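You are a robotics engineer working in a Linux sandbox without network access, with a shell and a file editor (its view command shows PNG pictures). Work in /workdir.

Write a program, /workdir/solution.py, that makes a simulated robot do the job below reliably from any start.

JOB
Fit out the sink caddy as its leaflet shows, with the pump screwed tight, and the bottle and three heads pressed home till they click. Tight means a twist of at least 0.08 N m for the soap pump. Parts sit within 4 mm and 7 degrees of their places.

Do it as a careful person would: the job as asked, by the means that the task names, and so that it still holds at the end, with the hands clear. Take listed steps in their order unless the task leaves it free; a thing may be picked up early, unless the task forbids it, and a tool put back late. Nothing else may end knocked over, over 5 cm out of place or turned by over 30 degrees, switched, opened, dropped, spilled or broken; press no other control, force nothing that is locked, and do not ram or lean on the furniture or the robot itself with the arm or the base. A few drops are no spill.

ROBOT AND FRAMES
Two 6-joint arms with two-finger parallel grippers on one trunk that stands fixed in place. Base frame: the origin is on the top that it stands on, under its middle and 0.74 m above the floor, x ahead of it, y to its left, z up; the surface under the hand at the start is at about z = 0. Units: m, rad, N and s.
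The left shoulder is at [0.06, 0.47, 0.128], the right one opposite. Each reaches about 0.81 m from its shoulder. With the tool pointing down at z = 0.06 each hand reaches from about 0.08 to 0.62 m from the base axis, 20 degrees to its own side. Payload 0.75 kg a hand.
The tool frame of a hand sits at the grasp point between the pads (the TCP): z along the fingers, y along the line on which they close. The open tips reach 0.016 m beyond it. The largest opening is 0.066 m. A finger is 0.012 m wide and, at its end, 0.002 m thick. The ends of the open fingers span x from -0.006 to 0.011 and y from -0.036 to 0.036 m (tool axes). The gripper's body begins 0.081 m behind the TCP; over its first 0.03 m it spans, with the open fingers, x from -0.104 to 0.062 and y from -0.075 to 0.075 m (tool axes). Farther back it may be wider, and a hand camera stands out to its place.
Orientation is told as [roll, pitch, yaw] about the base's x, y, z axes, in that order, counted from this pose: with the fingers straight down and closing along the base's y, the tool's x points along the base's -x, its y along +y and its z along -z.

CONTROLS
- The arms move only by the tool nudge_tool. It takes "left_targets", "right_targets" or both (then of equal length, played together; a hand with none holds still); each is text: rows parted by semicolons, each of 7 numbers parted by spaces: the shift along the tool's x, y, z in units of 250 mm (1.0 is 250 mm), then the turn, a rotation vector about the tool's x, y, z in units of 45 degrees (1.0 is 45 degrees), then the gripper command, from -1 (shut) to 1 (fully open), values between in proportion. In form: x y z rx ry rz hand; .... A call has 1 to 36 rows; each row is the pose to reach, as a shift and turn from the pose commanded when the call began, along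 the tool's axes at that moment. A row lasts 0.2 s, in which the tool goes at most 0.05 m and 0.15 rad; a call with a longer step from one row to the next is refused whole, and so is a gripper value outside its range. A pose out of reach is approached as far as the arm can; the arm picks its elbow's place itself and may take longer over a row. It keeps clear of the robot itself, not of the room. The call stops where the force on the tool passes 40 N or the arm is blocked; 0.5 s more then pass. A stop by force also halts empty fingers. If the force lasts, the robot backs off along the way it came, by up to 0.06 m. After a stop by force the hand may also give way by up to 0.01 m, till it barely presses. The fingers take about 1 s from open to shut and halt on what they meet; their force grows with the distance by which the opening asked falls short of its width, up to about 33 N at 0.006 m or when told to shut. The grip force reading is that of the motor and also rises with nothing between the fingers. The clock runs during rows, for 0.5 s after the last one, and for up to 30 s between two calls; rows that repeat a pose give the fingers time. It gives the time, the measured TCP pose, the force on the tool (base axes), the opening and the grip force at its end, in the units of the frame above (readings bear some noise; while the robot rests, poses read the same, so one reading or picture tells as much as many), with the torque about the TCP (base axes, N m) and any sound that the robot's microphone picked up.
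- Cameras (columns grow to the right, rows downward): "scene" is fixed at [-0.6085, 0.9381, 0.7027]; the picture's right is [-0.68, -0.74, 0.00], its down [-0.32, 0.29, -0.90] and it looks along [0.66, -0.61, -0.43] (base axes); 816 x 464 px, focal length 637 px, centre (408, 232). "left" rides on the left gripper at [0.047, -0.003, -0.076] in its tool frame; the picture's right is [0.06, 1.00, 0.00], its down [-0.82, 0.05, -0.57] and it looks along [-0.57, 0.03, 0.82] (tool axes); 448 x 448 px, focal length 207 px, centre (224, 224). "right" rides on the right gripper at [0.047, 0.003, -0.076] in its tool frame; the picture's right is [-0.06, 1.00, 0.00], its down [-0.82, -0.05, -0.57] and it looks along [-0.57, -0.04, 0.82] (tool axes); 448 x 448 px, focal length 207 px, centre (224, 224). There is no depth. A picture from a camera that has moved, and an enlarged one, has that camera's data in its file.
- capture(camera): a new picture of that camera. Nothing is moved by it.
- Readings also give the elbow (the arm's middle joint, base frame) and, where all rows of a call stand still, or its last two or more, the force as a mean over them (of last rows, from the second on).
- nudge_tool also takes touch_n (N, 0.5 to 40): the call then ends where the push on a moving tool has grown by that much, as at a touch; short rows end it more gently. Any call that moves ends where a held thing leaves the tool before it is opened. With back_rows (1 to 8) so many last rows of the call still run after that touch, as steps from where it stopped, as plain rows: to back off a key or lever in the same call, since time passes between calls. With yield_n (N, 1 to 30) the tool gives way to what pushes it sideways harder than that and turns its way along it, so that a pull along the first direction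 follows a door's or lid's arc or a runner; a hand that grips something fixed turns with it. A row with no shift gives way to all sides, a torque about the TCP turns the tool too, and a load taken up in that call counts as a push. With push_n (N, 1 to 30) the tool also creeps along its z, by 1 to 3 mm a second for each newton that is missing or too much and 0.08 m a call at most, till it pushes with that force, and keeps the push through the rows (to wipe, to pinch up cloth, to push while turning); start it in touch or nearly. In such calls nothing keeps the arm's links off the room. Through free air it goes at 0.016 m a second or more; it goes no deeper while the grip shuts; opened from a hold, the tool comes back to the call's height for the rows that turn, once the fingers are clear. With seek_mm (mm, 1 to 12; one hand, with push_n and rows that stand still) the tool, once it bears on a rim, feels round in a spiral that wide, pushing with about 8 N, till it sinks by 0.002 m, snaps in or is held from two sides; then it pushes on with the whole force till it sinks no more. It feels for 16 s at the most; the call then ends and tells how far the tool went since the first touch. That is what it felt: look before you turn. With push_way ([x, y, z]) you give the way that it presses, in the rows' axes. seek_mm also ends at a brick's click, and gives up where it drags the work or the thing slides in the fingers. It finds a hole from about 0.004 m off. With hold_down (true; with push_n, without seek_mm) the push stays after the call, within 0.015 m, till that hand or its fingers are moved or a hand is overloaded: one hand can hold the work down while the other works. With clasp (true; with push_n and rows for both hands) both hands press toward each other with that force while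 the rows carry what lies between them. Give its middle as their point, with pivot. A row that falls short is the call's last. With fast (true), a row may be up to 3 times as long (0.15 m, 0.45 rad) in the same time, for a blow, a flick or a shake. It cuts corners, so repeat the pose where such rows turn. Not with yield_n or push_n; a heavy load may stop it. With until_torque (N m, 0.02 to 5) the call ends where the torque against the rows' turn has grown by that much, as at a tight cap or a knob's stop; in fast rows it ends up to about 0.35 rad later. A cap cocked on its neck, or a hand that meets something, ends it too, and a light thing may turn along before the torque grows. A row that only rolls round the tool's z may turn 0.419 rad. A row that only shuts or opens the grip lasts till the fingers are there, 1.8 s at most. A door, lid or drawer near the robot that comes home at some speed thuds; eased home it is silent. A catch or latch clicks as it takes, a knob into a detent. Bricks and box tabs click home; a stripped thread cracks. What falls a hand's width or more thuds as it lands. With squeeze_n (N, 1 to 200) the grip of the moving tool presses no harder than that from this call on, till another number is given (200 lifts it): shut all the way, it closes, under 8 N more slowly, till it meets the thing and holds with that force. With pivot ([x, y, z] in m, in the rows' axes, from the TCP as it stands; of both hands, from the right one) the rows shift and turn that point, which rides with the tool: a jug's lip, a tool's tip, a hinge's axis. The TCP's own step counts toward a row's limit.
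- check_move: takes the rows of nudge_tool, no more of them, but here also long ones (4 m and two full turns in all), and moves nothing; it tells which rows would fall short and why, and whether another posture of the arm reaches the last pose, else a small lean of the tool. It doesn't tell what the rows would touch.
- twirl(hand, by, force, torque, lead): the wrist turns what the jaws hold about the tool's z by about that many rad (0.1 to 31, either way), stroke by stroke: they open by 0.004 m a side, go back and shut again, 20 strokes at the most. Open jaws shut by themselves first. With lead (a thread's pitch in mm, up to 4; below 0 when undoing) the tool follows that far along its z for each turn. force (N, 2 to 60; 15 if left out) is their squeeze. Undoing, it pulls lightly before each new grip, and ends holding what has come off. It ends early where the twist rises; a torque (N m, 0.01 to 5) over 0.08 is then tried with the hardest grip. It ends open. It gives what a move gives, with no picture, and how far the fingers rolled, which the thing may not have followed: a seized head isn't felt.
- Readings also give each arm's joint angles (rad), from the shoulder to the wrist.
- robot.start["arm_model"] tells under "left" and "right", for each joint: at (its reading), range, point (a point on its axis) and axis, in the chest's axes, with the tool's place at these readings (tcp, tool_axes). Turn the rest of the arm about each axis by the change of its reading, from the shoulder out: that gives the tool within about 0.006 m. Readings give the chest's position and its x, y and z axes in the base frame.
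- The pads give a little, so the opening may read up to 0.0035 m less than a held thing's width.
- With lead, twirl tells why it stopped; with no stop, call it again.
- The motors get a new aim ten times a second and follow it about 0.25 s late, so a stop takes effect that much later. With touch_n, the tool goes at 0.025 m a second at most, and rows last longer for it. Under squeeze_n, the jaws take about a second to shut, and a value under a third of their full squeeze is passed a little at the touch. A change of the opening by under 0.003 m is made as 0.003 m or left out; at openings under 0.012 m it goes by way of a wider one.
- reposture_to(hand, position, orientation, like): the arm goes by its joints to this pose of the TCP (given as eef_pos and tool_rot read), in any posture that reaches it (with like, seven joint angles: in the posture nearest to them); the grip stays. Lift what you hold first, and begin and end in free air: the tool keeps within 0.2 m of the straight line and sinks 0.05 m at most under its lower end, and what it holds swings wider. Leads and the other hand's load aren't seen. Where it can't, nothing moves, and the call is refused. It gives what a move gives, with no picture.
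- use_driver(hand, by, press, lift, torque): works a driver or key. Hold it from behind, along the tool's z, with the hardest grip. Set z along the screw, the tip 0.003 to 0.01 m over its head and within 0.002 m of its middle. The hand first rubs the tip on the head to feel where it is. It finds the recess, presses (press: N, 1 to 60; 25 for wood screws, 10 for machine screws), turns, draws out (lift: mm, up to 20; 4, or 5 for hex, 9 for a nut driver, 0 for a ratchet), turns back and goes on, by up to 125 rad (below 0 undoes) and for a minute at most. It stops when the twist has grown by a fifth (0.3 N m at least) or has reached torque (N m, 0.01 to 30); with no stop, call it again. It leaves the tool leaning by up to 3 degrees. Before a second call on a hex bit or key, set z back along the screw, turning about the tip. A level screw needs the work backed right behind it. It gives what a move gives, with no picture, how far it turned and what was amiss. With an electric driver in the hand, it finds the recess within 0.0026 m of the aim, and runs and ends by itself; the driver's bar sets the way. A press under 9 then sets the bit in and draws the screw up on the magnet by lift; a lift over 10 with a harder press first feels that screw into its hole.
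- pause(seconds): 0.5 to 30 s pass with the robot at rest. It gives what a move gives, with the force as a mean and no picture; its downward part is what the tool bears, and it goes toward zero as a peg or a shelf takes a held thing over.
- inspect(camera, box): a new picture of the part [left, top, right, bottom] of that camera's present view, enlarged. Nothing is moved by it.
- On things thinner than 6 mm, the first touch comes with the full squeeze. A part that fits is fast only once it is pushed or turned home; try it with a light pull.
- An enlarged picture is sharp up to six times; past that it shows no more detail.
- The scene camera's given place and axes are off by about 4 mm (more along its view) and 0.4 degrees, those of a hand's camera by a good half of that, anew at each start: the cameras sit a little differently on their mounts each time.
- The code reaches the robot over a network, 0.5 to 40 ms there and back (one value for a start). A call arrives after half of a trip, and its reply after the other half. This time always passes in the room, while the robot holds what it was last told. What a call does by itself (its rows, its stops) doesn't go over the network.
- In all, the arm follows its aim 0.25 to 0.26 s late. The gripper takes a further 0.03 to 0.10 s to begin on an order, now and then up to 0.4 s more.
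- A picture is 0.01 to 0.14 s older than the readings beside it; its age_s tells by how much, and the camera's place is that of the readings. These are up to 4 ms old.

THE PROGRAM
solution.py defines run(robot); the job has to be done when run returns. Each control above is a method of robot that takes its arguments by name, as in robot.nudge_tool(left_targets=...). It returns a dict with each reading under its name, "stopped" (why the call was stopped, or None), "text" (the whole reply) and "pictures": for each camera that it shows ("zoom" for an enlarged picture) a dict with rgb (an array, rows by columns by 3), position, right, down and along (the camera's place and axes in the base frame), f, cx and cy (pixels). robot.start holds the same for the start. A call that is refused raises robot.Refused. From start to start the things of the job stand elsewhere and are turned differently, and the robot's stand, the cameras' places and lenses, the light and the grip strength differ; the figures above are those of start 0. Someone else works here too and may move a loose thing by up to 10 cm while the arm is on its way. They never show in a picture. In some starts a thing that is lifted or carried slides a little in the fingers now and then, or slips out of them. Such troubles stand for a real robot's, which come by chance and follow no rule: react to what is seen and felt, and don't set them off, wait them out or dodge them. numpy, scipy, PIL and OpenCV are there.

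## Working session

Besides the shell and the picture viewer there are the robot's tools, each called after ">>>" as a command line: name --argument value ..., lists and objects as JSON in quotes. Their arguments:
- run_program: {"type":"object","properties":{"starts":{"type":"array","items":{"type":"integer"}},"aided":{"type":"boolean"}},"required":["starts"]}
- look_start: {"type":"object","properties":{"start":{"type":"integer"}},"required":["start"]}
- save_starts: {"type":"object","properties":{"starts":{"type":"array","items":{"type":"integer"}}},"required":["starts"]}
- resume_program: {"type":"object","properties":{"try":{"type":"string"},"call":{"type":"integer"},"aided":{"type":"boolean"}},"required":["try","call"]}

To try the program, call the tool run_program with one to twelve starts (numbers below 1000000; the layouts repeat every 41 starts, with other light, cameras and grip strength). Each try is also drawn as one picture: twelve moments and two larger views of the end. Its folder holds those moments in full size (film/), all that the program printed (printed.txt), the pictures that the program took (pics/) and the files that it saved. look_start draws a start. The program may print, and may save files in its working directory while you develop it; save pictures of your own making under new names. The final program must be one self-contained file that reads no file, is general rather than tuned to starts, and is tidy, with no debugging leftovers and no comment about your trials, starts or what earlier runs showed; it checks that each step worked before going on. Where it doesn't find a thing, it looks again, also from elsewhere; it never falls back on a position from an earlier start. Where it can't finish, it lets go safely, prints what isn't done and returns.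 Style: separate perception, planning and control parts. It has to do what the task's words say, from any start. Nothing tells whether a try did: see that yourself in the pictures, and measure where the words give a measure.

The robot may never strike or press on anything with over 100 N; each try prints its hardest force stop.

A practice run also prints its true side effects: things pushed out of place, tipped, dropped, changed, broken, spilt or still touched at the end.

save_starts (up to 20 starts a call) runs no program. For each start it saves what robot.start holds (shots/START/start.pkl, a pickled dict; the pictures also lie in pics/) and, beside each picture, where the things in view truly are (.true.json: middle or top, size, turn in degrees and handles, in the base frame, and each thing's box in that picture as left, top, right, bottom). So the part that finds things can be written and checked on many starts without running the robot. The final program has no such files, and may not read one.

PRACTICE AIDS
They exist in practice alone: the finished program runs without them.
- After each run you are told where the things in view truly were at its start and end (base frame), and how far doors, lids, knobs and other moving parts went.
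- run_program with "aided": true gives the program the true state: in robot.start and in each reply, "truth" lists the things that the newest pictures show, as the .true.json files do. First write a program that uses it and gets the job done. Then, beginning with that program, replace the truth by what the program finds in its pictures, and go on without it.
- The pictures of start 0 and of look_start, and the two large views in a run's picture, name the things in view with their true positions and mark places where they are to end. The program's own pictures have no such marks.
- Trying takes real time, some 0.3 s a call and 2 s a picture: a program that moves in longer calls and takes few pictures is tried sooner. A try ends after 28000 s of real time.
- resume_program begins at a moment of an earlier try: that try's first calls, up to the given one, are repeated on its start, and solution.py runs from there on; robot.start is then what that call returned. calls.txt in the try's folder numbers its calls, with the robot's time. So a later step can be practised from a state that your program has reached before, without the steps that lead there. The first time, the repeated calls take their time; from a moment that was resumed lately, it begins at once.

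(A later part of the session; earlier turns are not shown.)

>>> run_program --starts '[1052,1032,1031,31,27,253,277,286,300,301,302,303]' --aided true

```text
start 1052: the program ran to its end; ended at 2068 s after 1537 calls; force stops 0; side effects: none; picture: runs/088_start1052/film.png
truly, at the start (base frame, m): sink caddy middle [0.259, -0.225, 0.021], turned 0.0 degrees; caddy divider middle [0.399, 0.213, 0.032], turned -114.0 degrees; caddy divider middle [0.38, 0.172, 0.032], turned -114.0 degrees; washing-up pad middle [0.355, 0.335, 0.013], turned 28.0 degrees; washing-up pad middle [0.251, 0.347, 0.013], turned -19.0 degrees; washing-up pad middle [0.538, 0.185, 0.013], turned 70.0 degrees; dish brush handle middle [0.329, -0.314, 0.054], turned -79.0 degrees; cup brush handle middle [0.533, -0.375, 0.064], turned -67.0 degrees; dish soap bottle middle [0.173, 0.062, 0.027], turned 107.0 degrees; soap pump middle [0.4, 0.088, 0.017], turned 59.0 degrees; pump head middle [0.462, -0.153, 0.011], turned 97.0 degrees; dish brush head middle [0.261, -0.016, 0.022], turned 163.0 degrees; cup brush head middle [0.37, -0.558, 0.02], turned -78.0 degrees; caddy leaflet middle [0.609, -0.127, 0.133], turned -90.0 degrees
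truly, at the end (base frame, m): sink caddy middle [0.258, -0.223, 0.021], turned -1.0 degrees; caddy divider middle [0.254, -0.223, 0.038], turned 179.0 degrees; caddy divider middle [0.218, -0.223, 0.038], turned 179.0 degrees; washing-up pad middle [0.203, -0.22, 0.053], turned -1.0 degrees; washing-up pad middle [0.236, -0.223, 0.053], turned -2.0 degrees; washing-up pad middle [0.272, -0.222, 0.053], turned -2.0 degrees; dish brush handle middle [0.321, -0.224, 0.064], turned -6.0 degrees; cup brush handle middle [0.376, -0.225, 0.074], turned 45.0 degrees; dish soap bottle middle [0.145, -0.221, 0.058], turned 89.0 degrees; soap pump middle [0.145, -0.221, 0.083], turned 155.0 degrees; pump head middle [0.159, -0.222, 0.133], turned -2.0 degrees; dish brush head middle [0.321, -0.224, 0.127], turned 57.0 degrees; cup brush head middle [0.376, -0.225, 0.155], turned -150.0 degrees; packing block middle [0.378, 0.174, 0.034], turned -114.0 degrees
Trying again: the pump in the hand is not where it was expected.
Trying again: the pump is not where it was expected.
Trying again: the fingers met something on their way in.
Trying again: the red pad is not where it was expected.
All parts are fitted.
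snap snap, pop snap snap snap

start 1032: the program ran to its end; ended at 1627 s after 1140 calls; force stops 0; side effects: none; picture: runs/088_start1032/film.png
truly, at the start (base frame, m): sink caddy middle [0.352, -0.1, 0.021], turned -89.0 degrees; caddy divider middle [0.312, 0.218, 0.032], turned -89.0 degrees; caddy divider middle [0.313, 0.173, 0.032], turned -89.0 degrees; washing-up pad middle [0.044, 0.221, 0.013], turned -163.0 degrees; washing-up pad middle [0.466, -0.069, 0.013], turned -170.0 degrees; washing-up pad middle [0.184, 0.307, 0.013], turned 113.0 degrees; dish brush handle middle [0.269, -0.321, 0.054], turned -103.0 degrees; cup brush handle middle [0.34, -0.333, 0.064], turned -123.0 degrees; dish soap bottle middle [0.187, 0.123, 0.027], turned -51.0 degrees; soap pump middle [0.134, -0.07, 0.017], turned -75.0 degrees; pump head middle [0.225, -0.063, 0.011], turned -43.0 degrees; dish brush head middle [0.237, -0.185, 0.022], turned 161.0 degrees; cup brush head middle [0.434, -0.373, 0.02], turned 139.0 degrees; packing block middle [0.313, 0.173, 0.034], turned -89.0 degrees
truly, at the end (base frame, m): sink caddy middle [0.351, -0.101, 0.021], turned -88.0 degrees; caddy divider middle [0.35, -0.096, 0.038], turned 92.0 degrees; caddy divider middle [0.349, -0.061, 0.038], turned -88.0 degrees; washing-up pad middle [0.349, -0.044, 0.053], turned 91.0 degrees; washing-up pad middle [0.349, -0.08, 0.053], turned 92.0 degrees; washing-up pad middle [0.351, -0.115, 0.053], turned -90.0 degrees; dish brush handle middle [0.353, -0.163, 0.064], turned 149.0 degrees; cup brush handle middle [0.354, -0.219, 0.074], turned -150.0 degrees; dish soap bottle middle [0.347, 0.013, 0.058], turned -178.0 degrees; soap pump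 middle [0.347, 0.013, 0.083], turned -105.0 degrees; pump head middle [0.347, -0.001, 0.133], turned -89.0 degrees; dish brush head middle [0.353, -0.163, 0.127], turned -64.0 degrees; cup brush head middle [0.354, -0.219, 0.155], turned -163.0 degrees; packing block middle [0.312, 0.174, 0.034], turned -89.0 degrees
Trying again: the pump is not where it was expected.
All parts are fitted.
snap pop snap pop snap snap snap snap

start 1031: the program ran to its end; ended at 1510 s after 1072 calls; force stops 0; side effects: none; picture: runs/088_start1031/film.png
truly, at the start (base frame, m): sink caddy middle [0.326, 0.086, 0.021], turned -89.0 degrees; caddy divider middle [0.473, 0.474, 0.032], turned -124.0 degrees; caddy divider middle [0.448, 0.437, 0.032], turned -124.0 degrees; washing-up pad middle [0.28, 0.482, 0.013], turned -84.0 degrees; washing-up pad middle [0.063, 0.263, 0.013], turned 145.0 degrees; washing-up pad middle [0.456, 0.239, 0.013], turned -60.0 degrees; dish brush handle middle [0.463, -0.03, 0.054], turned -106.0 degrees; cup brush handle middle [0.294, -0.277, 0.064], turned -68.0 degrees; dish soap bottle middle [0.075, 0.117, 0.027], turned -118.0 degrees; soap pump middle [0.289, 0.386, 0.017], turned -180.0 degrees; pump head middle [0.185, -0.006, 0.011], turned 59.0 degrees; dish brush head middle [0.567, -0.212, 0.022], turned -179.0 degrees; cup brush head middle [0.134, -0.134, 0.02], turned -15.0 degrees; packing block middle [0.448, 0.437, 0.034], turned -124.0 degrees
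truly, at the end (base frame, m): sink caddy middle [0.326, 0.087, 0.021], turned -89.0 degrees; caddy divider middle [0.326, 0.092, 0.038], turned -89.0 degrees; caddy divider middle [0.325, 0.127, 0.038], turned -89.0 degrees; washing-up pad middle [0.325, 0.143, 0.053], turned 92.0 degrees; washing-up pad middle [0.326, 0.107, 0.053], turned 91.0 degrees; washing-up pad middle [0.327, 0.073, 0.053], turned 92.0 degrees; dish brush handle middle [0.327, 0.025, 0.064], turned -94.0 degrees; cup brush handle middle [0.328, -0.03, 0.074], turned 125.0 degrees; dish soap bottle middle [0.323, 0.2, 0.058], turned -88.0 degrees; soap pump middle [0.323, 0.2, 0.083], turned -110.0 degrees; pump head middle [0.324, 0.186, 0.133], turned -89.0 degrees; dish brush head middle [0.327, 0.025, 0.127], turned -137.0 degrees; cup brush head middle [0.328, -0.03, 0.155], turned -88.0 degrees; packing block middle [0.447, 0.437, 0.034], turned -124.0 degrees
All parts are fitted.
snap pop snap snap snap snap

start 31: the program ran to its end; ended at 1448 s after 995 calls; force stops 0; side effects: none; picture: runs/088_start31/film.png
truly, at the start (base frame, m): sink caddy middle [0.325, -0.107, 0.021], turned -95.0 degrees; caddy divider middle [0.382, 0.242, 0.032], turned -90.0 degrees; caddy divider middle [0.382, 0.197, 0.032], turned -90.0 degrees; washing-up pad middle [0.072, 0.152, 0.013], turned -74.0 degrees; washing-up pad middle [0.295, 0.335, 0.013], turned -88.0 degrees; washing-up pad middle [0.197, 0.23, 0.013], turned -145.0 degrees; dish brush handle middle [0.426, -0.329, 0.054], turned -62.0 degrees; cup brush handle middle [0.361, -0.39, 0.064], turned -61.0 degrees; dish soap bottle middle [0.176, 0.046, 0.027], turned 77.0 degrees; soap pump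 middle [0.3, 0.109, 0.017], turned -35.0 degrees; pump head middle [0.222, -0.217, 0.011], turned 14.0 degrees; dish brush head middle [0.188, -0.069, 0.022], turned 76.0 degrees; cup brush head middle [0.53, -0.393, 0.02], turned -9.0 degrees; packing block middle [0.382, 0.197, 0.034], turned -90.0 degrees; caddy leaflet middle [0.561, -0.084, 0.133], turned -89.0 degrees
truly, at the end (base frame, m): sink caddy middle [0.324, -0.107, 0.021], turned -95.0 degrees; caddy divider middle [0.324, -0.103, 0.038], turned 85.0 degrees; caddy divider middle [0.327, -0.068, 0.038], turned -95.0 degrees; washing-up pad middle [0.329, -0.049, 0.053], turned -96.0 degrees; washing-up pad middle [0.325, -0.087, 0.053], turned -96.0 degrees; washing-up pad middle [0.322, -0.122, 0.053], turned -95.0 degrees; dish brush handle middle [0.319, -0.169, 0.064], turned -74.0 degrees; cup brush handle middle [0.314, -0.224, 0.074], turned -145.0 degrees; dish soap bottle middle [0.334, 0.006, 0.058], turned 175.0 degrees; soap pump middle [0.334, 0.006, 0.083], turned 174.0 degrees; pump head middle [0.333, -0.008, 0.133], turned -94.0 degrees; dish brush head middle [0.319, -0.169, 0.127], turned 81.0 degrees; cup brush head middle [0.314, -0.225, 0.155], turned -33.0 degrees; packing block middle [0.382, 0.196, 0.034], turned -90.0 degrees
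All parts are fitted.
snap pop snap snap snap snap

start 27: the program ran to its end; ended at 1750 s after 1320 calls; force stops 0; side effects: none; picture: runs/088_start27/film.png
truly, at the start (base frame, m): sink caddy middle [0.259, -0.225, 0.021], turned 0.0 degrees; caddy divider middle [0.399, 0.213, 0.032], turned -114.0 degrees; caddy divider middle [0.38, 0.172, 0.032], turned -114.0 degrees; washing-up pad middle [0.355, 0.335, 0.013], turned 28.0 degrees; washing-up pad middle [0.251, 0.347, 0.013], turned -19.0 degrees; washing-up pad middle [0.538, 0.185, 0.013], turned 70.0 degrees; dish brush handle middle [0.329, -0.314, 0.054], turned -79.0 degrees; cup brush handle middle [0.533, -0.375, 0.064], turned -67.0 degrees; dish soap bottle middle [0.173, 0.062, 0.027], turned 107.0 degrees; soap pump middle [0.4, 0.088, 0.017], turned 59.0 degrees; pump head middle [0.462, -0.153, 0.011], turned 97.0 degrees; dish brush head middle [0.261, -0.016, 0.022], turned 163.0 degrees; cup brush head middle [0.37, -0.558, 0.02], turned -78.0 degrees; packing block middle [0.38, 0.172, 0.034], turned -114.0 degrees; caddy leaflet middle [0.609, -0.127, 0.133], turned -90.0 degrees
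truly, at the end (base frame, m): sink caddy middle [0.258, -0.223, 0.021], turned -1.0 degrees; caddy divider middle [0.254, -0.222, 0.038], turned 179.0 degrees; caddy divider middle [0.218, -0.222, 0.038], turned 179.0 degrees; washing-up pad middle [0.202, -0.223, 0.053], turned -178.0 degrees; washing-up pad middle [0.236, -0.221, 0.053], turned -2.0 degrees; washing-up pad middle [0.272, -0.223, 0.053], turned -2.0 degrees; dish brush handle middle [0.32, -0.224, 0.064], turned 26.0 degrees; cup brush handle middle [0.376, -0.226, 0.074], turned 139.0 degrees; dish soap bottle middle [0.145, -0.22, 0.058], turned 88.0 degrees; soap pump middle [0.145, -0.22, 0.083], turned 95.0 degrees; pump head middle [0.158, -0.221, 0.133], turned -1.0 degrees; dish brush head middle [0.32, -0.224, 0.127], turned 137.0 degrees; cup brush head middle [0.376, -0.226, 0.156], turned -98.0 degrees; packing block middle [0.378, 0.168, 0.034], turned -112.0 degrees
Trying again: the pump was not found.
Trying again: stopped in row 9 (right hand): the held thing left the tool; the commanded pose is now the measured one.
Trying again: the cup head is not where it was expected.
All parts are fitted.
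snap pop snap snap snap snap

start 253: the program ran to its end; ended at 1674 s after 1192 calls; force stops 0; side effects: none; picture: runs/088_start253/film.png
truly, at the start (base frame, m): sink caddy middle [0.352, -0.1, 0.021], turned -89.0 degrees; caddy divider middle [0.312, 0.218, 0.032], turned -89.0 degrees; caddy divider middle [0.313, 0.173, 0.032], turned -89.0 degrees; washing-up pad middle [0.044, 0.221, 0.013], turned -163.0 degrees; washing-up pad middle [0.466, -0.069, 0.013], turned -170.0 degrees; washing-up pad middle [0.185, 0.307, 0.013], turned 113.0 degrees; dish brush handle middle [0.269, -0.321, 0.054], turned -103.0 degrees; cup brush handle middle [0.34, -0.333, 0.064], turned -123.0 degrees; dish soap bottle middle [0.187, 0.123, 0.027], turned -51.0 degrees; soap pump middle [0.134, -0.07, 0.017], turned -75.0 degrees; pump head middle [0.225, -0.063, 0.011], turned -43.0 degrees; dish brush head middle [0.237, -0.185, 0.022], turned 161.0 degrees; cup brush head middle [0.434, -0.373, 0.02], turned 139.0 degrees; packing block middle [0.313, 0.173, 0.034], turned -89.0 degrees
truly, at the end (base frame, m): sink caddy middle [0.352, -0.1, 0.021], turned -89.0 degrees; caddy divider middle [0.351, -0.096, 0.038], turned 91.0 degrees; caddy divider middle [0.351, -0.061, 0.038], turned -89.0 degrees; washing-up pad middle [0.35, -0.044, 0.053], turned 92.0 degrees; washing-up pad middle [0.351, -0.079, 0.053], turned 92.0 degrees; washing-up pad middle [0.352, -0.116, 0.053], turned -89.0 degrees; dish brush handle middle [0.354, -0.162, 0.064], turned 145.0 degrees; cup brush handle middle [0.355, -0.218, 0.074], turned -129.0 degrees; dish soap bottle middle [0.349, 0.013, 0.058], turned -179.0 degrees; soap pump middle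 [0.349, 0.013, 0.083], turned -149.0 degrees; pump head middle [0.349, -0.001, 0.134], turned -90.0 degrees; dish brush head middle [0.354, -0.162, 0.127], turned -93.0 degrees; cup brush head middle [0.355, -0.219, 0.155], turned -163.0 degrees; packing block middle [0.313, 0.174, 0.034], turned -89.0 degrees
Trying again: the pump is not where it was expected.
All parts are fitted.
snap pop snap pop snap snap snap snap

start 277: the program ran to its end; ended at 1456 s after 993 calls; force stops 0; side effects: none; picture: runs/088_start277/film.png
truly, at the start (base frame, m): sink caddy middle [0.325, -0.107, 0.021], turned -95.0 degrees; caddy divider middle [0.382, 0.242, 0.032], turned -90.0 degrees; caddy divider middle [0.382, 0.197, 0.032], turned -90.0 degrees; washing-up pad middle [0.072, 0.152, 0.013], turned -74.0 degrees; washing-up pad middle [0.295, 0.335, 0.013], turned -88.0 degrees; washing-up pad middle [0.197, 0.23, 0.013], turned -145.0 degrees; dish brush handle middle [0.426, -0.329, 0.054], turned -62.0 degrees; cup brush handle middle [0.361, -0.39, 0.064], turned -61.0 degrees; dish soap bottle middle [0.176, 0.046, 0.027], turned 77.0 degrees; soap pump middle [0.3, 0.109, 0.017], turned -35.0 degrees; pump head middle [0.222, -0.217, 0.011], turned 14.0 degrees; dish brush head middle [0.188, -0.069, 0.022], turned 76.0 degrees; cup brush head middle [0.53, -0.393, 0.02], turned -9.0 degrees; packing block middle [0.382, 0.197, 0.034], turned -90.0 degrees; caddy leaflet middle [0.561, -0.084, 0.133], turned -89.0 degrees
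truly, at the end (base frame, m): sink caddy middle [0.324, -0.107, 0.021], turned -95.0 degrees; caddy divider middle [0.324, -0.103, 0.038], turned -95.0 degrees; caddy divider middle [0.327, -0.068, 0.038], turned -95.0 degrees; washing-up pad middle [0.329, -0.052, 0.053], turned -95.0 degrees; washing-up pad middle [0.324, -0.087, 0.053], turned -95.0 degrees; washing-up pad middle [0.323, -0.121, 0.053], turned -93.0 degrees; dish brush handle middle [0.319, -0.169, 0.064], turned -158.0 degrees; cup brush handle middle [0.314, -0.224, 0.074], turned -89.0 degrees; dish soap bottle middle [0.334, 0.006, 0.058], turned 174.0 degrees; soap pump middle [0.334, 0.006, 0.083], turned 175.0 degrees; pump head middle [0.332, -0.008, 0.133], turned -95.0 degrees; dish brush head middle [0.319, -0.169, 0.127], turned 145.0 degrees; cup brush head middle [0.314, -0.224, 0.155], turned -36.0 degrees; packing block middle [0.382, 0.199, 0.034], turned -90.0 degrees
All parts are fitted.
snap pop snap snap snap snap

start 286: the program ran to its end; ended at 674 s after 580 calls; force stops 0; side effects: none; picture: runs/088_start286/film.png
truly, at the start (base frame, m): sink caddy middle [0.303, -0.062, 0.021], turned 90.0 degrees; caddy divider middle [0.5, 0.339, 0.032], turned -76.0 degrees; caddy divider middle [0.511, 0.295, 0.032], turned -76.0 degrees; washing-up pad middle [0.355, 0.219, 0.013], turned -144.0 degrees; washing-up pad middle [0.269, 0.405, 0.013], turned -131.0 degrees; washing-up pad middle [0.493, 0.459, 0.013], turned -14.0 degrees; dish brush handle middle [0.423, -0.182, 0.054], turned -127.0 degrees; cup brush handle middle [0.338, -0.319, 0.064], turned -106.0 degrees; dish soap bottle middle [0.158, 0.0, 0.027], turned -1.0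 degrees; soap pump middle [0.145, 0.2, 0.017], turned -41.0 degrees; pump head middle [0.198, -0.164, 0.011], turned 43.0 degrees; dish brush head middle [0.279, -0.407, 0.022], turned 89.0 degrees; cup brush head middle [0.117, -0.279, 0.02], turned -24.0 degrees; caddy leaflet middle [0.556, -0.131, 0.133], turned -89.0 degrees; packing block middle [0.511, 0.295, 0.034], turned -76.0 degrees
truly, at the end (base frame, m): sink caddy middle [0.303, -0.062, 0.021], turned 90.0 degrees; caddy divider middle [0.5, 0.339, 0.032], turned -76.0 degrees; caddy divider middle [0.509, 0.086, 0.005], turned -89.0 degrees; washing-up pad middle [0.355, 0.219, 0.013], turned -144.0 degrees; washing-up pad middle [0.269, 0.405, 0.013], turned -131.0 degrees; washing-up pad middle [0.493, 0.459, 0.013], turned -14.0 degrees; dish brush handle middle [0.423, -0.182, 0.054], turned -127.0 degrees; cup brush handle middle [0.338, -0.319, 0.064], turned -106.0 degrees; dish soap bottle middle [0.158, 0.0, 0.027], turned -1.0 degrees; soap pump middle [0.145, 0.2, 0.017], turned -41.0 degrees; pump head middle [0.198, -0.164, 0.011], turned 43.0 degrees; dish brush head middle [0.279, -0.407, 0.022], turned 89.0 degrees; cup brush head middle [0.117, -0.279, 0.02], turned -24.0 degrees; packing block middle [0.511, 0.295, 0.034], turned -76.0 degrees
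Trying again: stopped in row 9 (left hand): the held thing left the tool; the commanded pose is now the measured one.
Trying again: the first divider can be neither taken nor pushed.
Trying again: the first divider can be neither taken nor pushed.
Trying again: the first divider can be neither taken nor pushed.
Trying again: the first divider can be neither taken nor pushed.
Trying again: the first divider can be neither taken nor pushed.
Trying again: the first divider can be neither taken nor pushed.
Trying again: the first divider can be neither taken nor pushed.
Giving up: the first divider could not be fitted.
Not done: first divider, second divider, bottle, pump, pump head, dish handle, cup handle, dish head, cup head, blue pad, yellow pad, red pad.
thud

start 300: the program ran to its end; ended at 1569 s after 1073 calls; force stops 0; side effects: none; picture: runs/088_start300/film.png
truly, at the start (base frame, m): sink caddy middle [0.34, -0.05, 0.021], turned -90.0 degrees; caddy divider middle [0.519, 0.256, 0.032], turned -77.0 degrees; caddy divider middle [0.529, 0.213, 0.032], turned -77.0 degrees; washing-up pad middle [0.283, 0.271, 0.013], turned -5.0 degrees; washing-up pad middle [0.263, 0.417, 0.013], turned 92.0 degrees; washing-up pad middle [0.198, 0.153, 0.013], turned 169.0 degrees; dish brush handle middle [0.45, -0.317, 0.054], turned -84.0 degrees; cup brush handle middle [0.323, -0.378, 0.064], turned -90.0 degrees; dish soap bottle middle [0.216, 0.041, 0.027], turned -105.0 degrees; soap pump middle [0.125, 0.261, 0.017], turned 114.0 degrees; pump head middle [0.227, -0.139, 0.011], turned -171.0 degrees; dish brush head middle [0.438, -0.031, 0.022], turned -161.0 degrees; cup brush head middle [0.345, -0.314, 0.02], turned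 -93.0 degrees; caddy leaflet middle [0.593, -0.104, 0.133], turned -86.0 degrees; packing block middle [0.529, 0.213, 0.034], turned -77.0 degrees
truly, at the end (base frame, m): sink caddy middle [0.339, -0.049, 0.021], turned -90.0 degrees; caddy divider middle [0.338, -0.045, 0.038], turned -90.0 degrees; caddy divider middle [0.339, -0.009, 0.038], turned -90.0 degrees; washing-up pad middle [0.34, 0.007, 0.053], turned 90.0 degrees; washing-up pad middle [0.339, -0.029, 0.053], turned 90.0 degrees; washing-up pad middle [0.339, -0.065, 0.053], turned -90.0 degrees; dish brush handle middle [0.34, -0.111, 0.064], turned -2.0 degrees; cup brush handle middle [0.34, -0.167, 0.074], turned -60.0 degrees; dish soap bottle middle [0.339, 0.064, 0.058], turned 180.0 degrees; soap pump middle [0.339, 0.064, 0.083], turned 40.0 degrees; pump head middle [0.339, 0.05, 0.133], turned -90.0 degrees; dish brush head middle [0.34, -0.111, 0.127], turned -173.0 degrees; cup brush head middle [0.34, -0.167, 0.155], turned -60.0 degrees
All parts are fitted.
snap pop snap snap snap snap

start 301: the program ran to its end; ended at 1640 s after 1104 calls; force stops 0; side effects: none; picture: runs/088_start301/film.png
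truly, at the start (base frame, m): sink caddy middle [0.404, 0.05, 0.021], turned -77.0 degrees; caddy divider middle [0.442, 0.361, 0.032], turned -92.0 degrees; caddy divider middle [0.44, 0.316, 0.032], turned -92.0 degrees; washing-up pad middle [0.436, 0.458, 0.013], turned 85.0 degrees; washing-up pad middle [0.278, 0.318, 0.013], turned 46.0 degrees; washing-up pad middle [0.116, 0.162, 0.013], turned 79.0 degrees; dish brush handle middle [0.433, -0.162, 0.054], turned -109.0 degrees; cup brush handle middle [0.474, -0.238, 0.064], turned -52.0 degrees; dish soap bottle middle [0.165, 0.036, 0.027], turned 112.0 degrees; soap pump middle [0.287, 0.083, 0.017], turned -97.0 degrees; pump head middle [0.314, -0.311, 0.011], turned 81.0 degrees; dish brush head middle [0.349, -0.177, 0.022], turned 115.0 degrees; cup brush head middle [0.41, -0.354, 0.02], turned 56.0 degrees; caddy leaflet middle [0.601, 0.009, 0.133], turned -92.0 degrees; packing block middle [0.44, 0.316, 0.034], turned -92.0 degrees
truly, at the end (base frame, m): sink caddy middle [0.404, 0.05, 0.021], turned -77.0 degrees; caddy divider middle [0.403, 0.055, 0.038], turned -77.0 degrees; caddy divider middle [0.394, 0.089, 0.038], turned -77.0 degrees; washing-up pad middle [0.391, 0.104, 0.053], turned -77.0 degrees; washing-up pad middle [0.399, 0.07, 0.053], turned 103.0 degrees; washing-up pad middle [0.407, 0.038, 0.053], turned 98.0 degrees; dish brush handle middle [0.418, -0.01, 0.064], turned -111.0 degrees; cup brush handle middle [0.431, -0.064, 0.074], turned -32.0 degrees; dish soap bottle middle [0.378, 0.16, 0.058], turned -167.0 degrees; soap pump middle [0.378, 0.16, 0.083], turned -175.0 degrees; pump head middle [0.381, 0.147, 0.133], turned -76.0 degrees; dish brush head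 middle [0.418, -0.01, 0.127], turned 137.0 degrees; cup brush head middle [0.431, -0.064, 0.155], turned -122.0 degrees; packing block middle [0.44, 0.315, 0.034], turned -92.0 degrees
All parts are fitted.
snap pop snap snap snap snap

start 302: the program ran to its end; ended at 1650 s after 1130 calls; force stops 0; side effects: none; picture: runs/088_start302/film.png
truly, at the start (base frame, m): sink caddy middle [0.261, -0.009, 0.021], turned -173.0 degrees; caddy divider middle [0.355, 0.436, 0.032], turned -69.0 degrees; caddy divider middle [0.371, 0.394, 0.032], turned -69.0 degrees; washing-up pad middle [0.248, 0.187, 0.013], turned 79.0 degrees; washing-up pad middle [0.36, 0.134, 0.013], turned -2.0 degrees; dish brush handle middle [0.311, -0.152, 0.054], turned -112.0 degrees; cup brush handle middle [0.382, -0.143, 0.064], turned -55.0 degrees; dish soap bottle middle [0.134, 0.163, 0.027], turned 120.0 degrees; soap pump middle [0.384, 0.252, 0.017], turned 38.0 degrees; pump head middle [0.108, -0.149, 0.011], turned -77.0 degrees; dish brush head middle [0.436, -0.24, 0.022], turned 156.0 degrees; cup brush head middle [0.222, -0.33, 0.02], turned 41.0 degrees; caddy leaflet middle [0.566, 0.07, 0.133], turned -92.0 degrees; packing block middle [0.371, 0.394, 0.034], turned -69.0 degrees
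truly, at the end (base frame, m): sink caddy middle [0.26, -0.006, 0.021], turned -172.0 degrees; caddy divider middle [0.265, -0.005, 0.038], turned -172.0 degrees; caddy divider middle [0.3, 0.001, 0.038], turned -172.0 degrees; washing-up pad middle [0.315, 0.004, 0.053], turned 8.0 degrees; washing-up pad middle [0.281, -0.003, 0.053], turned 8.0 degrees; washing-up pad middle [0.246, -0.007, 0.053], turned 9.0 degrees; dish brush handle middle [0.2, -0.014, 0.064], turned -142.0 degrees; cup brush handle middle [0.144, -0.022, 0.074], turned 42.0 degrees; dish soap bottle middle [0.372, 0.01, 0.058], turned 98.0 degrees; soap pump middle [0.372, 0.01, 0.083], turned 68.0 degrees; pump head middle [0.359, 0.008, 0.133], turned -172.0 degrees; dish brush head middle [0.2, -0.014, 0.127], turned -160.0 degrees; cup brush head middle [0.144, -0.022, 0.155], turned -139.0 degrees; packing block middle [0.37, 0.395, 0.034], turned -69.0 degrees
All parts are fitted.
snap pop snap pop snap snap snap snap

start 303: the program ran to its end; ended at 1545 s after 1079 calls; force stops 1, the hardest at 42 N; side effects: none; picture: runs/088_start303/film.png
truly, at the start (base frame, m): sink caddy middle [0.273, -0.062, 0.021], turned 89.0 degrees; caddy divider middle [0.379, 0.316, 0.032], turned -113.0 degrees; caddy divider middle [0.361, 0.275, 0.032], turned -113.0 degrees; washing-up pad middle [0.11, 0.104, 0.013], turned -132.0 degrees; washing-up pad middle [0.163, 0.313, 0.013], turned 92.0 degrees; washing-up pad middle [0.171, 0.165, 0.013], turned -13.0 degrees; dish brush handle middle [0.314, -0.257, 0.054], turned -74.0 degrees; cup brush handle middle [0.252, -0.319, 0.064], turned -96.0 degrees; dish soap bottle middle [-0.007, 0.157, 0.027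], turned 115.0 degrees; soap pump middle [0.397, 0.003, 0.017], turned 119.0 degrees; pump head middle [0.109, 0.019, 0.011], turned 145.0 degrees; dish brush head middle [0.264, -0.453, 0.022], turned -70.0 degrees; cup brush head middle [0.157, -0.085, 0.02], turned -125.0 degrees; caddy leaflet middle [0.559, -0.041, 0.133], turned -89.0 degrees; packing block middle [0.361, 0.275, 0.034], turned -113.0 degrees
truly, at the end (base frame, m): sink caddy middle [0.273, -0.061, 0.021], turned 89.0 degrees; caddy divider middle [0.272, -0.066, 0.038], turned -91.0 degrees; caddy divider middle [0.271, -0.1, 0.038], turned 89.0 degrees; washing-up pad middle [0.271, -0.117, 0.053], turned 89.0 degrees; washing-up pad middle [0.274, -0.082, 0.053], turned 88.0 degrees; washing-up pad middle [0.274, -0.046, 0.053], turned 88.0 degrees; dish brush handle middle [0.274, 0.001, 0.064], turned -40.0 degrees; cup brush handle middle [0.275, 0.056, 0.074], turned 85.0 degrees; dish soap bottle middle [0.271, -0.175, 0.058], turned 88.0 degrees; soap pump middle [0.271, -0.175, 0.083], turned -47.0 degrees; pump head middle [0.271, -0.161, 0.133], turned 88.0 degrees; dish brush head middle [0.274, 0.001, 0.127], turned 59.0 degrees; cup brush head middle [0.275, 0.056, 0.156], turned 44.0 degrees; packing block middle [0.361, 0.275, 0.034], turned -113.0 degrees
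All parts are fitted.
snap pop snap snap snap snap
```

```bash
cd /workdir; cut -c1-220 runs/088_start286/log.txt | grep -v "candidate\|confirm" | head -60; ls runs/088_start286/film; sed -n 1,203p dev/src/55_regrasp.py
```

```text
   not reached: there is no free way for the arm
calibration [14, 14] [2.1 1.9 4.3 1.5 1.3 1.4 5.9 2.4 3.  1.4 2.6 1.  4.6 2.7 4.2 1.8 2.2 9.6 1.5 4.9 5.6 2.7 2.  3.6 2.2 1.  3.1 3.9]
calibration [14, 14] [1.7 1.8 3.6 1.4 1.2 1.3 4.7 2.2 2.4 1.3 2.4 1.  4.1 1.9 2.6 1.6 2.  6.5 1.4 4.2 5.  2.6 2.  3.  2.1 0.9 3.1 2.8]
   seek leaflet [ 554.11 -138.02  132.51]
   seek block [514.23 288.52  33.99]
   seek first divider [514.16 288.11  30.85]
   seek second divider [503.88 331.96  31.09]
   seek bottle [157.3   -3.05  26.8 ]
   seek blue pad [356.01 214.76  12.4 ]
   seek yellow pad [273.02 401.77  12.4 ]
   seek red pad [497.71 454.22  12.4 ]
   seek cup head [ 112.17 -281.     20.  ]
   seek cup handle [ 333.72 -323.37   63.5 ]
   seek dish head [ 273.15 -410.74   21.65]
   seek pump [147.1  198.1   17.01]
   seek dish handle [ 420.6  -188.08   53.5 ]
   seek pump head [ 195.29 -167.49   10.36]
CHECKPOINT first divider 110 t 154.8 cpu 20
   route first divider seat 1.23
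   pick left lean 42 up 0.0 cost 0.21 [508.81 286.84  59.21]
  [1] block sup 0.79 seen 680 moved [ 0.3 -0.2  0. ] mm [0.  0.  0.1] deg
  [2] first divider sup 1.00 seen 104 moved [0.4 0.8 0.2] mm [ 0.4  0.3 -0. ] deg
   call 115 check_move None {'every row is in reach': ''}
  [3] first divider sup 1.00 seen 106 moved [-0.1  0.2  0.1] mm [ 0.2 -0.3  0.2] deg
   eased in [-0.16  0.64 -0.28] [-1.7  0.4  0.8]
   grasp gap 0.0029
  [4] first divider in the hand sup 1.00 seen 124 moved [-0.4 -0.1  0.7] mm [ 0.1 -0.   0. ] deg
CHECKPOINT picked 124 t 185.9 cpu 25
   route first divider seat 1.01
   seat left lean 42 up 0.0 cost 1.01 [ 294.83 -105.48   66.3 ]
   call 125 nudge_tool stopped in row 9 (left hand): the held thing left the tool; the commanded pose is now the measured one {'heard': 'thud', 'stopped in row 9 (left hand)': 'the held thing left the tool; the commanded
TROUBLE 125 stopped in row 9 (left hand): the held thing left the tool; the commanded pose is now the measured one 
   seek first divider [500.66  76.85   1.9 ]
CHECKPOINT first divider 188 t 251.7 cpu 28
TROUBLE 188 the first divider can be neither taken nor pushed 
CHECKPOINT first divider 252 t 320.9 cpu 36
TROUBLE 252 the first divider can be neither taken nor pushed 
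CHECKPOINT first divider 316 t 393.8 cpu 44
TROUBLE 316 the first divider can be neither taken nor pushed 
CHECKPOINT first divider 380 t 458.9 cpu 52
TROUBLE 380 the first divider can be neither taken nor pushed 
CHECKPOINT first divider 442 t 523.6 cpu 61
TROUBLE 442 the first divider can be neither taken nor pushed 
CHECKPOINT first divider 508 t 597.9 cpu 69
TROUBLE 508 the first divider can be neither taken nor pushed 
CHECKPOINT first divider 569 t 656.5 cpu 77
TROUBLE 569 the first divider can be neither taken nor pushed 
CHECKPOINT end 579 t 674.4 cpu 83
END 580 674.4 cpu 83
00_0s.png
01_23s.png
02_50s.png
03_94s.png
04_126s.png
05_174s.png
06_218s.png
07_274s.png
08_347s.png
09_483s.png
10_598s.png
11_674s.png


# ======================================================================================
# Planning: which hand takes a part how, and where it changes its grip on the way
# ======================================================================================

REGRASP_COST = 1.2
# Bends of the elbow and their costs: a nearly straight arm moves in jerks.
STRETCH_COST = (0.2, 0.48, 0.75), (3.0, 0.33, 0.0)


@dataclass
class Stance:
    """A hand's pose at a part that rests at `place`; upward tells the way in and out (see Kinematics.backed)."""
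    side: str
    hold: Hold
    tool: np.ndarray
    place: np.ndarray
    upward: float
    cost: float


class Stances:
    """The best stance for each of some places and each of some (side, hold) options."""

    def __init__(self, spaces, options, places, symmetries, lift, lean_cost, slant=0.55):
        self.options, self.places = options, np.array(places)
        self.cost = np.full((len(places), len(options)), np.inf)
        self.choices = {}
        for k, (side, hold) in enumerate(options):
            turned = self.places[:, None] @ symmetries
            costs, upward = rate_stances(spaces[side], hold, turned @ hold.tool, lift, lean_cost, slant)
            best = np.arange(len(places)), costs.argmin(1)
            self.cost[:, k] = costs[best] + hold.cost
            self.choices[k] = turned[best], upward[best]

    def stance(self, place, option):
        (side, hold), (turned, upward) = self.options[option], self.choices[option]
        return Stance(side, hold, turned[place] @ hold.tool, turned[place], upward[place], self.cost[place, option])


def rate_stances(space, hold, tools, lift, lean_cost, slant):
    """The cost of each tool pose (infinite where it won't do) and the best way in to it. slant is
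    how much the closing line may rise."""
    size, tools = tools.shape[:-2], tools.reshape(-1, 4, 4)
    cost, upward = np.full(len(tools), np.inf), np.zeros(len(tools))
    space = space.with_gap(hold.gap)
    left = np.flatnonzero((tools[:, 2, 2] < -0.3) & (np.abs(tools[:, 2, 1]) < slant))
    q, room = space.arm.solve(tools[left])
    above = raised(tools[left], lift)
    good = np.minimum(room, space.arm.solve(space.arm.within_reach(above, above[:, :3, 3], 3 * DEG))[1]) > 0.03
    room = np.minimum(room, space.arm.solve(above)[1])
    good[good] = space.allows(q[good], 1.5 * MM)
    left, q, room = left[good], q[good], room[good]
    plain = lean_cost * np.arccos(np.minimum(-tools[left, 2, 2], 1)) ** 2 + 2 * np.maximum(0.25 - room, 0) \
        + 0.5 * ~space.allows(q, 3.5 * MM) + 0.2 * ~space.allows(q, 8 * MM) \
        + 0.06 * q[:, 3] ** 2 + 0.15 * np.maximum(q[:, 1], 0) ** 2 + 2 * np.abs(tools[left, 2, 1]) \
        + np.interp(q[:, 2] - space.arm.crook, *STRETCH_COST)
    for way in (0.0, 0.5, 1.0):
        good = np.isinf(cost[left])
        for distance, margin in ((HOVER, 5 * MM), (45 * MM, 2 * MM), (20 * MM, 1.5 * MM)):
            there, room = space.arm.solve(space.arm.backed(tools[left[good]], distance, way))
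            good[good] = (room > 0.02) & (np.abs(there - q[good]).max(1) < 1.0) & space.allows(there, margin)
        cost[left[good]], upward[left[good]] = plain[good] + 0.4 * way, way
    return cost.reshape(size), upward.reshape(size)


def open_spots(terrain):
    """Spots of open table, the roomiest and most central first."""
    spots = np.array([(x, y, 0) for x in np.arange(0.1, 0.52, 0.035) for y in np.arange(-0.42, 0.43, 0.035)])
    room = sum(terrain.height(spots, margin) < 3 * MM for margin in (44 * MM, 60 * MM, 80 * MM))
    chosen = []
    for k in np.argsort(np.abs(spots[:, 1]) + np.abs(spots[:, 0] - 0.25) - room):
        if room[k] and all(length(spots[k] - other) > 0.09 for other in chosen):
            chosen.append(spots[k])
    return chosen


def free_places(terrain, kind):
    """Poses in which a part may be set down on open table, and what each costs."""
    places, costs, chosen = [], [], open_spots(terrain)
    for rest, cost in [(rest, 0.0) for rest in kind.rests[:kind.stable]] + [(rest, 1.0) for rest in kind.spills]:
        rest = shift(*-apply(rest, kind.shape.centre)[:2]) @ rest
        yaws = np.arange(0, 360 / kind.repeats(rest), 30) * DEG
        places += [shift(*spot) @ spin(2, yaw) @ rest for spot in chosen[:16] for yaw in yaws]
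        costs += [cost] * (len(places) - len(costs))
    places = np.array(places).reshape(-1, 4, 4)
    free = terrain.clears(raised(places, 20 * MM), skin_of(kind.shape, 14 * MM), 15 * MM)
    return places[free], np.array(costs)[free]


def crowding(first, second):
    """What it costs that the hands come close in two holds on the same part; infinite if they might touch."""
    palm = PALM.solids.placed(first.tool)
    fingers = Solids.joined([FINGER.solids.placed(T) for T in finger_poses(first.tool, first.gap)])
    points = apply(second.tool, np.vstack([hand_points(round(second.gap, 3), 6 * MM), skin_of(PALM, 14 * MM)]))
    gap = palm.distance(points).min()
    return 60 * max(55 * MM - gap, 0) if gap > 20 * MM and fingers.distance(points).min() > 4 * MM else np.inf


class Route:
    """Plans a part's way to its seat. spaces: the room for each arm without the part itself."""

    def __init__(self, spaces, part, seat, shunned):
        self.spaces, self.part, self.kind, self.shunned = spaces, part, part.kind, shunned
        self.options = [(side, hold) for side in SIDES for hold in self.kind.holds]
        self.seat = seat

    @cached_property
    def finishes(self):
        return self.at_seat(self.options)

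    def at_seat(self, options):
        return Stances(self.spaces, options, [self.seat], self.kind.symmetries, self.part.entry - 2 * MM, 0.8)

    def penalty(self, purpose, options):
        return np.array([self.shunned[purpose, side, hold] + self.shunned[purpose, side] for side, hold in options])

    def whim(self, purpose, count):
        """Random costs for some places, so that a step that has failed is tried elsewhere."""
        weight = sum(self.shunned[purpose, side] for side in SIDES)
        return np.random.default_rng(int(10 * weight)).uniform(0, 3 * weight, (count, 1))

    @cached_property
    def starts(self):
        return Stances(self.spaces, self.options, [self.part.pose], self.kind.symmetries, self.part.depth, 0.25)

    def blocked(self):
        return not np.isfinite(self.starts.cost).any()

    def from_rest(self):
        """The stance in which to pick the part up where it is now."""
        costs = self.starts.cost[0] + self.penalty("pick", self.options)
        return self.starts.stance(0, self.onward(self.options, costs, self.finishes)[0])

    def shoves(self):
        """Ways to push the part onto open table: their costs and where the fingertips begin and end."""
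        terrain, skin = self.spaces["left"].terrain, apply(self.part.pose, skin_of(self.kind.shape, 6 * MM))
        centre, top = skin.mean(0), skin[:, 2].max()
        for way, distance in itertools.product(spin(2, np.arange(0, 360, 15) * DEG)[:, :3, 0], (0.05, 0.09, 0.14)):
            swept = skin + np.linspace(0, distance, 15)[1:, None, None] * way
            rammed = np.mean(swept[..., 2] < terrain.height(swept, 0) - 3 * MM)
            room = np.mean([terrain.height(swept[-1], margin * MM) < 3 * MM for margin in (12, 24, 40)])
            behind = np.max((centre - skin) @ way) + 12 * MM
            tips = centre + np.linspace(-behind - 0.3 * np.ptp(skin[:, 2]), distance - behind + 8 * MM, 30)[:, None] * way
            tips[:, 2] = height = max(terrain.height(tips, 10 * MM).max() + 6 * MM, top - 75 * MM)
            if height < top - 5 * MM:
                outward = length(tips[-1, :2] - [0.28, 0]) - length(tips[0, :2] - [0.28, 0])
                yield 40 * rammed - 2 * room + 3 * distance + 2 * outward + 15 * max(height - centre[2], 0), tips[[0, -1]]

    def shove(self):
        """The best stance from which shut fingers can push the part onto open table, and their last pose."""
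        shoves = list(self.shoves())
        costs = np.array([cost for cost, _ in shoves]) + self.whim("shove", len(shoves))[:, 0]
        for cost, tips in (shoves[k] for k in np.argsort(costs)):
            heading = np.arctan2(*(tips[1] - tips[0])[1::-1])
            for side, roll in itertools.product(SIDES[::1 if tips[0, 1] > 0 else -1], (90, -90, 0, 180)):
                first, last = (shift(*tip + FINGER_TIP * UP) @ spin(2, heading + roll * DEG) @ DOWNWARD for tip in tips)
                space = self.spaces[side].with_gap(0)
                q, room = space.arm.solve(np.array([raised(first, HOVER), first, last, raised(last, HOVER)]))
                if room.min() > 0.1 and np.ptp(q, axis=0).max() < 1 and space.allows(q, 3 * MM).all():
                    return Stance(side, None, first, self.part.pose, 1.0, cost), last
        raise Trouble(f"the {self.part.name} can be neither taken nor pushed")

    def aside(self, options, costs):
        """Which of the options is best for setting the part down on open table, and the stance there."""
        usable = np.flatnonzero(np.isfinite(costs))
        cost, index, _, stance = self.by_table([options[k] for k in usable], costs[usable])
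        if not np.isfinite(cost):
            raise Trouble(f"there is no room for the {self.part.name}")
        return usable[index], stance()

    def from_hand(self, side, hold):
        """Where to take the part that is held thus: ("seat", stance), ("table", stance) or
        ("hand", (giver's stance, taker's stance))."""
        options = [(side, hold)]
        return self.onward(options, np.zeros(1), self.at_seat(options))[1:]

    def for_turning(self):
        """A stance from straight above from which the hand can turn the seated part all round."""
        hold = min(self.kind.holds, key=lambda hold: hold.tool[2, 2])
        hold = Hold(shift(z=3 * MM) @ hold.tool, hold.width)
        place = shift(*self.part.pose[:2, 3], self.seat[2, 3] + 5 * MM)
        stances = Stances(self.spaces, [(side, hold) for side in SIDES], [place], self.kind.symmetries, 0.0, 0.0)
        costs = stances.cost[0] + self.penalty("turn", stances.options)
        for k, side in enumerate(SIDES):
            space = self.spaces[side].with_gap(OPEN)
            costs[k] += 5 * np.mean(~space.allows(space.arm.solve(place @ self.kind.symmetries @ hold.tool)[0], 2 * MM))
        LOG("   turning", costs)  #DEV
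        if not np.isfinite(costs.min()):
            raise Trouble(f"no hand can reach the {self.part.name} from above")
        return stances.stance(0, np.argmin(costs))

    def roll_span(self, side, q):
        """Between which rolls of the wrist, on either side of the present one, the hand is free."""
        rolls = np.linspace(-2.8, 2.8, 57)
        free = self.spaces[side].with_gap(OPEN).allows(np.c_[np.tile(q[:5], (len(rolls), 1)), rolls], 2 * MM)
        blocked = rolls[~free]
        low, high = blocked[blocked < q[5]].max(initial=-2.9) + 0.1, blocked[blocked >= q[5]].min(initial=2.9) - 0.1
        if high - low < 0.5:
            raise Trouble(f"there is no room to turn the {self.part.name}")
        return low, high
```

View /workdir/runs/088_start286/film.png

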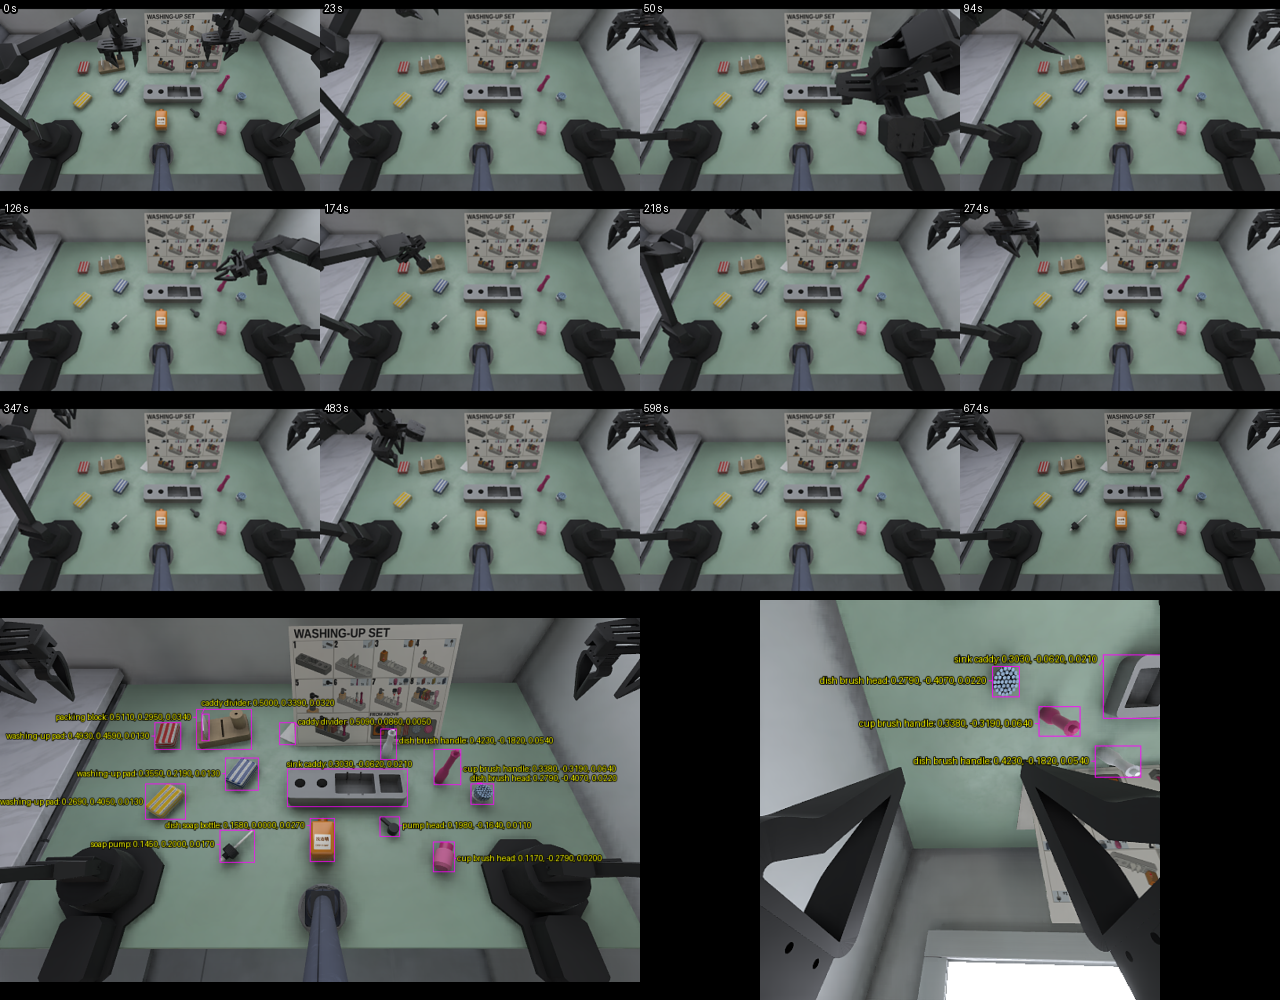

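```bash
cd /workdir; sed -n 1,36p dev/src/15_parts.py; grep -n "LEAFLET\|^DIVIDER\|^FINGER" -A3 dev/src/10_shapes.py | head -40; cat dev/cp.py; sed -n 1,100p dev/src/50_space.py
```

```text
@dataclass(eq=False)
class Hold:
    """A way to grip a part: the tool's pose in the part's frame and the width between the pads."""
    tool: np.ndarray
    width: float
    cost: float = 0.0

    @property
    def gap(self):
        return min(self.width + 12 * MM, OPEN)


def holds(height, back, width, leans, headings=(0,), cost=0.0, aside=0, frame=np.eye(4)):
    """Holds aimed at a point of the z axis of the frame (the part's own if left out), or aside (mm)
    of it, leaning about the closing line by each of the leans (degrees) either way. back (mm) keeps
    the TCP short of that point."""
    return [Hold(frame @ spin(2, heading * DEG) @ shift(np.sign(lean) * aside * MM, 0, height * MM)
                 @ spin(1, lean * DEG) @ DOWNWARD @ shift(z=-back * MM), width * MM, cost)
            for heading in headings for lean in sorted({*leans, *(-a for a in leans)})]


def pushes(height, gap, headings=(0,)):
    """Holds in which the fingertips, this far apart (mm), stand just over a face at this height."""
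    return holds(height, 19, gap - 12, (0, 15, 30), headings)


def lying(height, side=0):
    """The rest of a part whose axis lies level at this height (mm)."""
    return shift(z=height * MM) @ spin(1, np.pi / 2) @ spin(2, side * DEG)


def upturned(height):
    """The rest of a part of this height (mm) that stands on its head."""
    return shift(z=height * MM) @ spin(1, np.pi)
32:LEAFLET = Shape([corners(*[(x, y, z) for x in (-210, 210) for y, z in ((-96, 2), (-93, 0), (49, 265), (52, 263))]),
33-                 box((-210, 210), (-93, 96), (0, 2))])
34:DIVIDER = Shape([rounded(0, 56, 1.9, 34.4, 1.5, 1.5)])
35-BOTTLE = Shape([rounded(0, 81.8, 26.8, 26.8, 5, 5), loft((81.8, 11.9), (96, 11.9))], [ring(96, 9)])
36-NECK = Shape(BOTTLE.pieces[1:], BOTTLE.marks)
37-PUMP = Shape([loft((0, 1), (3, 3), (62, 3)), loft((62, 17), (82, 17)), loft((82, 8), (92, 8)),
--
46:FINGER = Shape([corners((-6, 0, 16.5), (6, 0, 16.5), (-6, 2, 16.5), (6, 2, 16.5), *[
47-    (x, y, z) for x, z in ((-25, -54), (27, -48), (-19, -70), (19, -70)) for y in (8, 26)])])
48-PALM = Shape([box((-19, 19), (-75, 75), (-95, -70)), box((-35, 25), (-20, 20), (-135, -95)),
49-              box((-30, 25), (-36, 36), (-200, -135)), box((38, 63), (-12, 12), (-91, -67)),
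from off import *
import sol
sol.LOG=lambda *a: print(*a)
def job(run,n):
    S=pickle.load(open(f'/workdir/runs/{run}/cp_{n}.pkl','rb')); J=Job(Fake(S['start'])); load_state(J,S); return J


# ======================================================================================
# Planning: free space, paths and viewpoints
# ======================================================================================

PARKED = np.array([0.0, -0.35, 1.6, 0.0, 1.85, 0.0])
JOINT_COST = np.array([1.2, 1.2, 1.0, 0.6, 0.6, 0.5])
HAND_BALLS = np.array([[0, 0, -5, 42], [0, 0, -45, 62], [0, 50, -82, 38], [0, -50, -82, 38],
                       [40, 0, -83, 30], [-60, 0, -118, 42], [-98, 0, -118, 40], [-8, 0, -120, 45],
                       [-8, 0, -165, 45], [0, 0, -200, 45]]) * MM


@lru_cache(None)
def skin_of(shape, spacing):
    return shape.skin(spacing)[0]


@lru_cache(None)
def hand_points(gap, spacing):
    finger = skin_of(FINGER, spacing)
    return np.vstack([apply(T, finger) for T in finger_poses(np.eye(4), gap)])


def arm_balls(arm, q):
    """Centres and radii of balls around the upper arm (4), the forearm (4) and the hand."""
    upper, fore, _, tool = arm.links(q)
    along = np.outer([0.0, 0.09, 0.18, 0.27], UP)
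    centres = np.concatenate([apply(upper, along), apply(fore, along), apply(tool, HAND_BALLS[:, :3])], -2)
    return centres, np.r_[[0.07] * 4, [0.055] * 4, HAND_BALLS[:, 3]]


def ball_gaps(first, second):
    (a, a_radii), (b, b_radii) = first, second
    return length(a[..., :, None, :] - b[..., None, :, :]) - a_radii[:, None] - b_radii


class Terrain:
    """A height map of the table with everything on it. Without edges the table is unexplored."""
    CELL, CORNER, SIZE = 2 * MM, np.array([-0.4, -0.9]), np.array([650, 900])

    def __init__(self, placed, edges):
        _, far, right, left = edges or SMALLEST_TABLE
        x, y = np.meshgrid(*(self.CORNER[i] + self.CELL * np.arange(self.SIZE[i]) for i in (0, 1)),
                           indexing="ij", sparse=True)
        self.heights = np.where((x > far) | (y < right - 0.025), 0.9, 0.22 * (y > left + 0.02)).astype(np.float32)
        if edges is None:
            self.heights = np.maximum(self.heights, np.clip(2 * (x - 0.33), 0.14, 0.28)).astype(np.float32)
        for shape, T in placed:
            for cloud, planes in zip(shape.clouds, shape.solids.placed(T, MM).pieces()):
                self.draw(apply(T, cloud), planes)
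        self.grown = {}

    def cells(self, points):
        return np.clip(((points[..., :2] - self.CORNER) / self.CELL + 0.5).astype(int), 0, self.SIZE - 1)

    def draw(self, cloud, planes):
        low, high = self.cells(cloud.min(0) - 2 * MM), self.cells(cloud.max(0) + 2 * MM) + 1
        x, y = (self.CORNER[i] + self.CELL * np.arange(low[i], high[i]) for i in (0, 1))
        top = np.full((len(x), len(y)), np.inf)
        bottom = -top
        for a, b, c, d in planes:
            level = -(a * x[:, None] + b * y + d) / (c if abs(c) > 1e-6 else 1e-6)
            if c > -1e-6:
                top = np.minimum(top, level)
            else:
                bottom = np.maximum(bottom, level)
        patch = self.heights[low[0]:high[0], low[1]:high[1]]
        patch[...] = np.maximum(patch, np.where(top > bottom, top - MM, 0))

    def height(self, points, margin):
        """The greatest height within margin of each point."""
        size = 2 * int(margin / self.CELL + 0.25) + 1
        if size not in self.grown:
            self.grown[size] = cv2.dilate(self.heights, cv2.getStructuringElement(cv2.MORPH_ELLIPSE, (size, size)))
        cells = self.cells(points)
        return self.grown[size][cells[..., 0], cells[..., 1]]

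    def clears(self, poses, points, margin):
        """For each of the poses, whether the points that it carries keep the margin."""
        free = np.ones(len(poses), bool)
        for some in np.array_split(np.arange(len(poses)), len(poses) * len(points) // 100000 + 1):
            placed = apply(poses[some], points)
            free[some] = np.all(placed[..., 2] > self.height(placed, margin) + margin, axis=-1)
        return free


class Space:
    """The room in which one arm may move, with its fingers this far apart and perhaps a load
    (its shape and its pose in the tool frame). other holds the balls around the other arm."""

    def __init__(self, arm, terrain, other=None, gap=OPEN, load=None):
        self.arm, self.terrain, self.other, self.gap, self.load = arm, terrain, other, round(gap, 3), load

    def with_gap(self, gap):
        return Space(self.arm, self.terrain, self.other, gap, self.load)

    def spares_robot(self, q, margin):
        centres, radii = arm_balls(self.arm, q)
        free = ball_gaps((centres[:, :4], radii[:4]), (centres[:, 8:], radii[8:])).min((1, 2)) > 0.01
```

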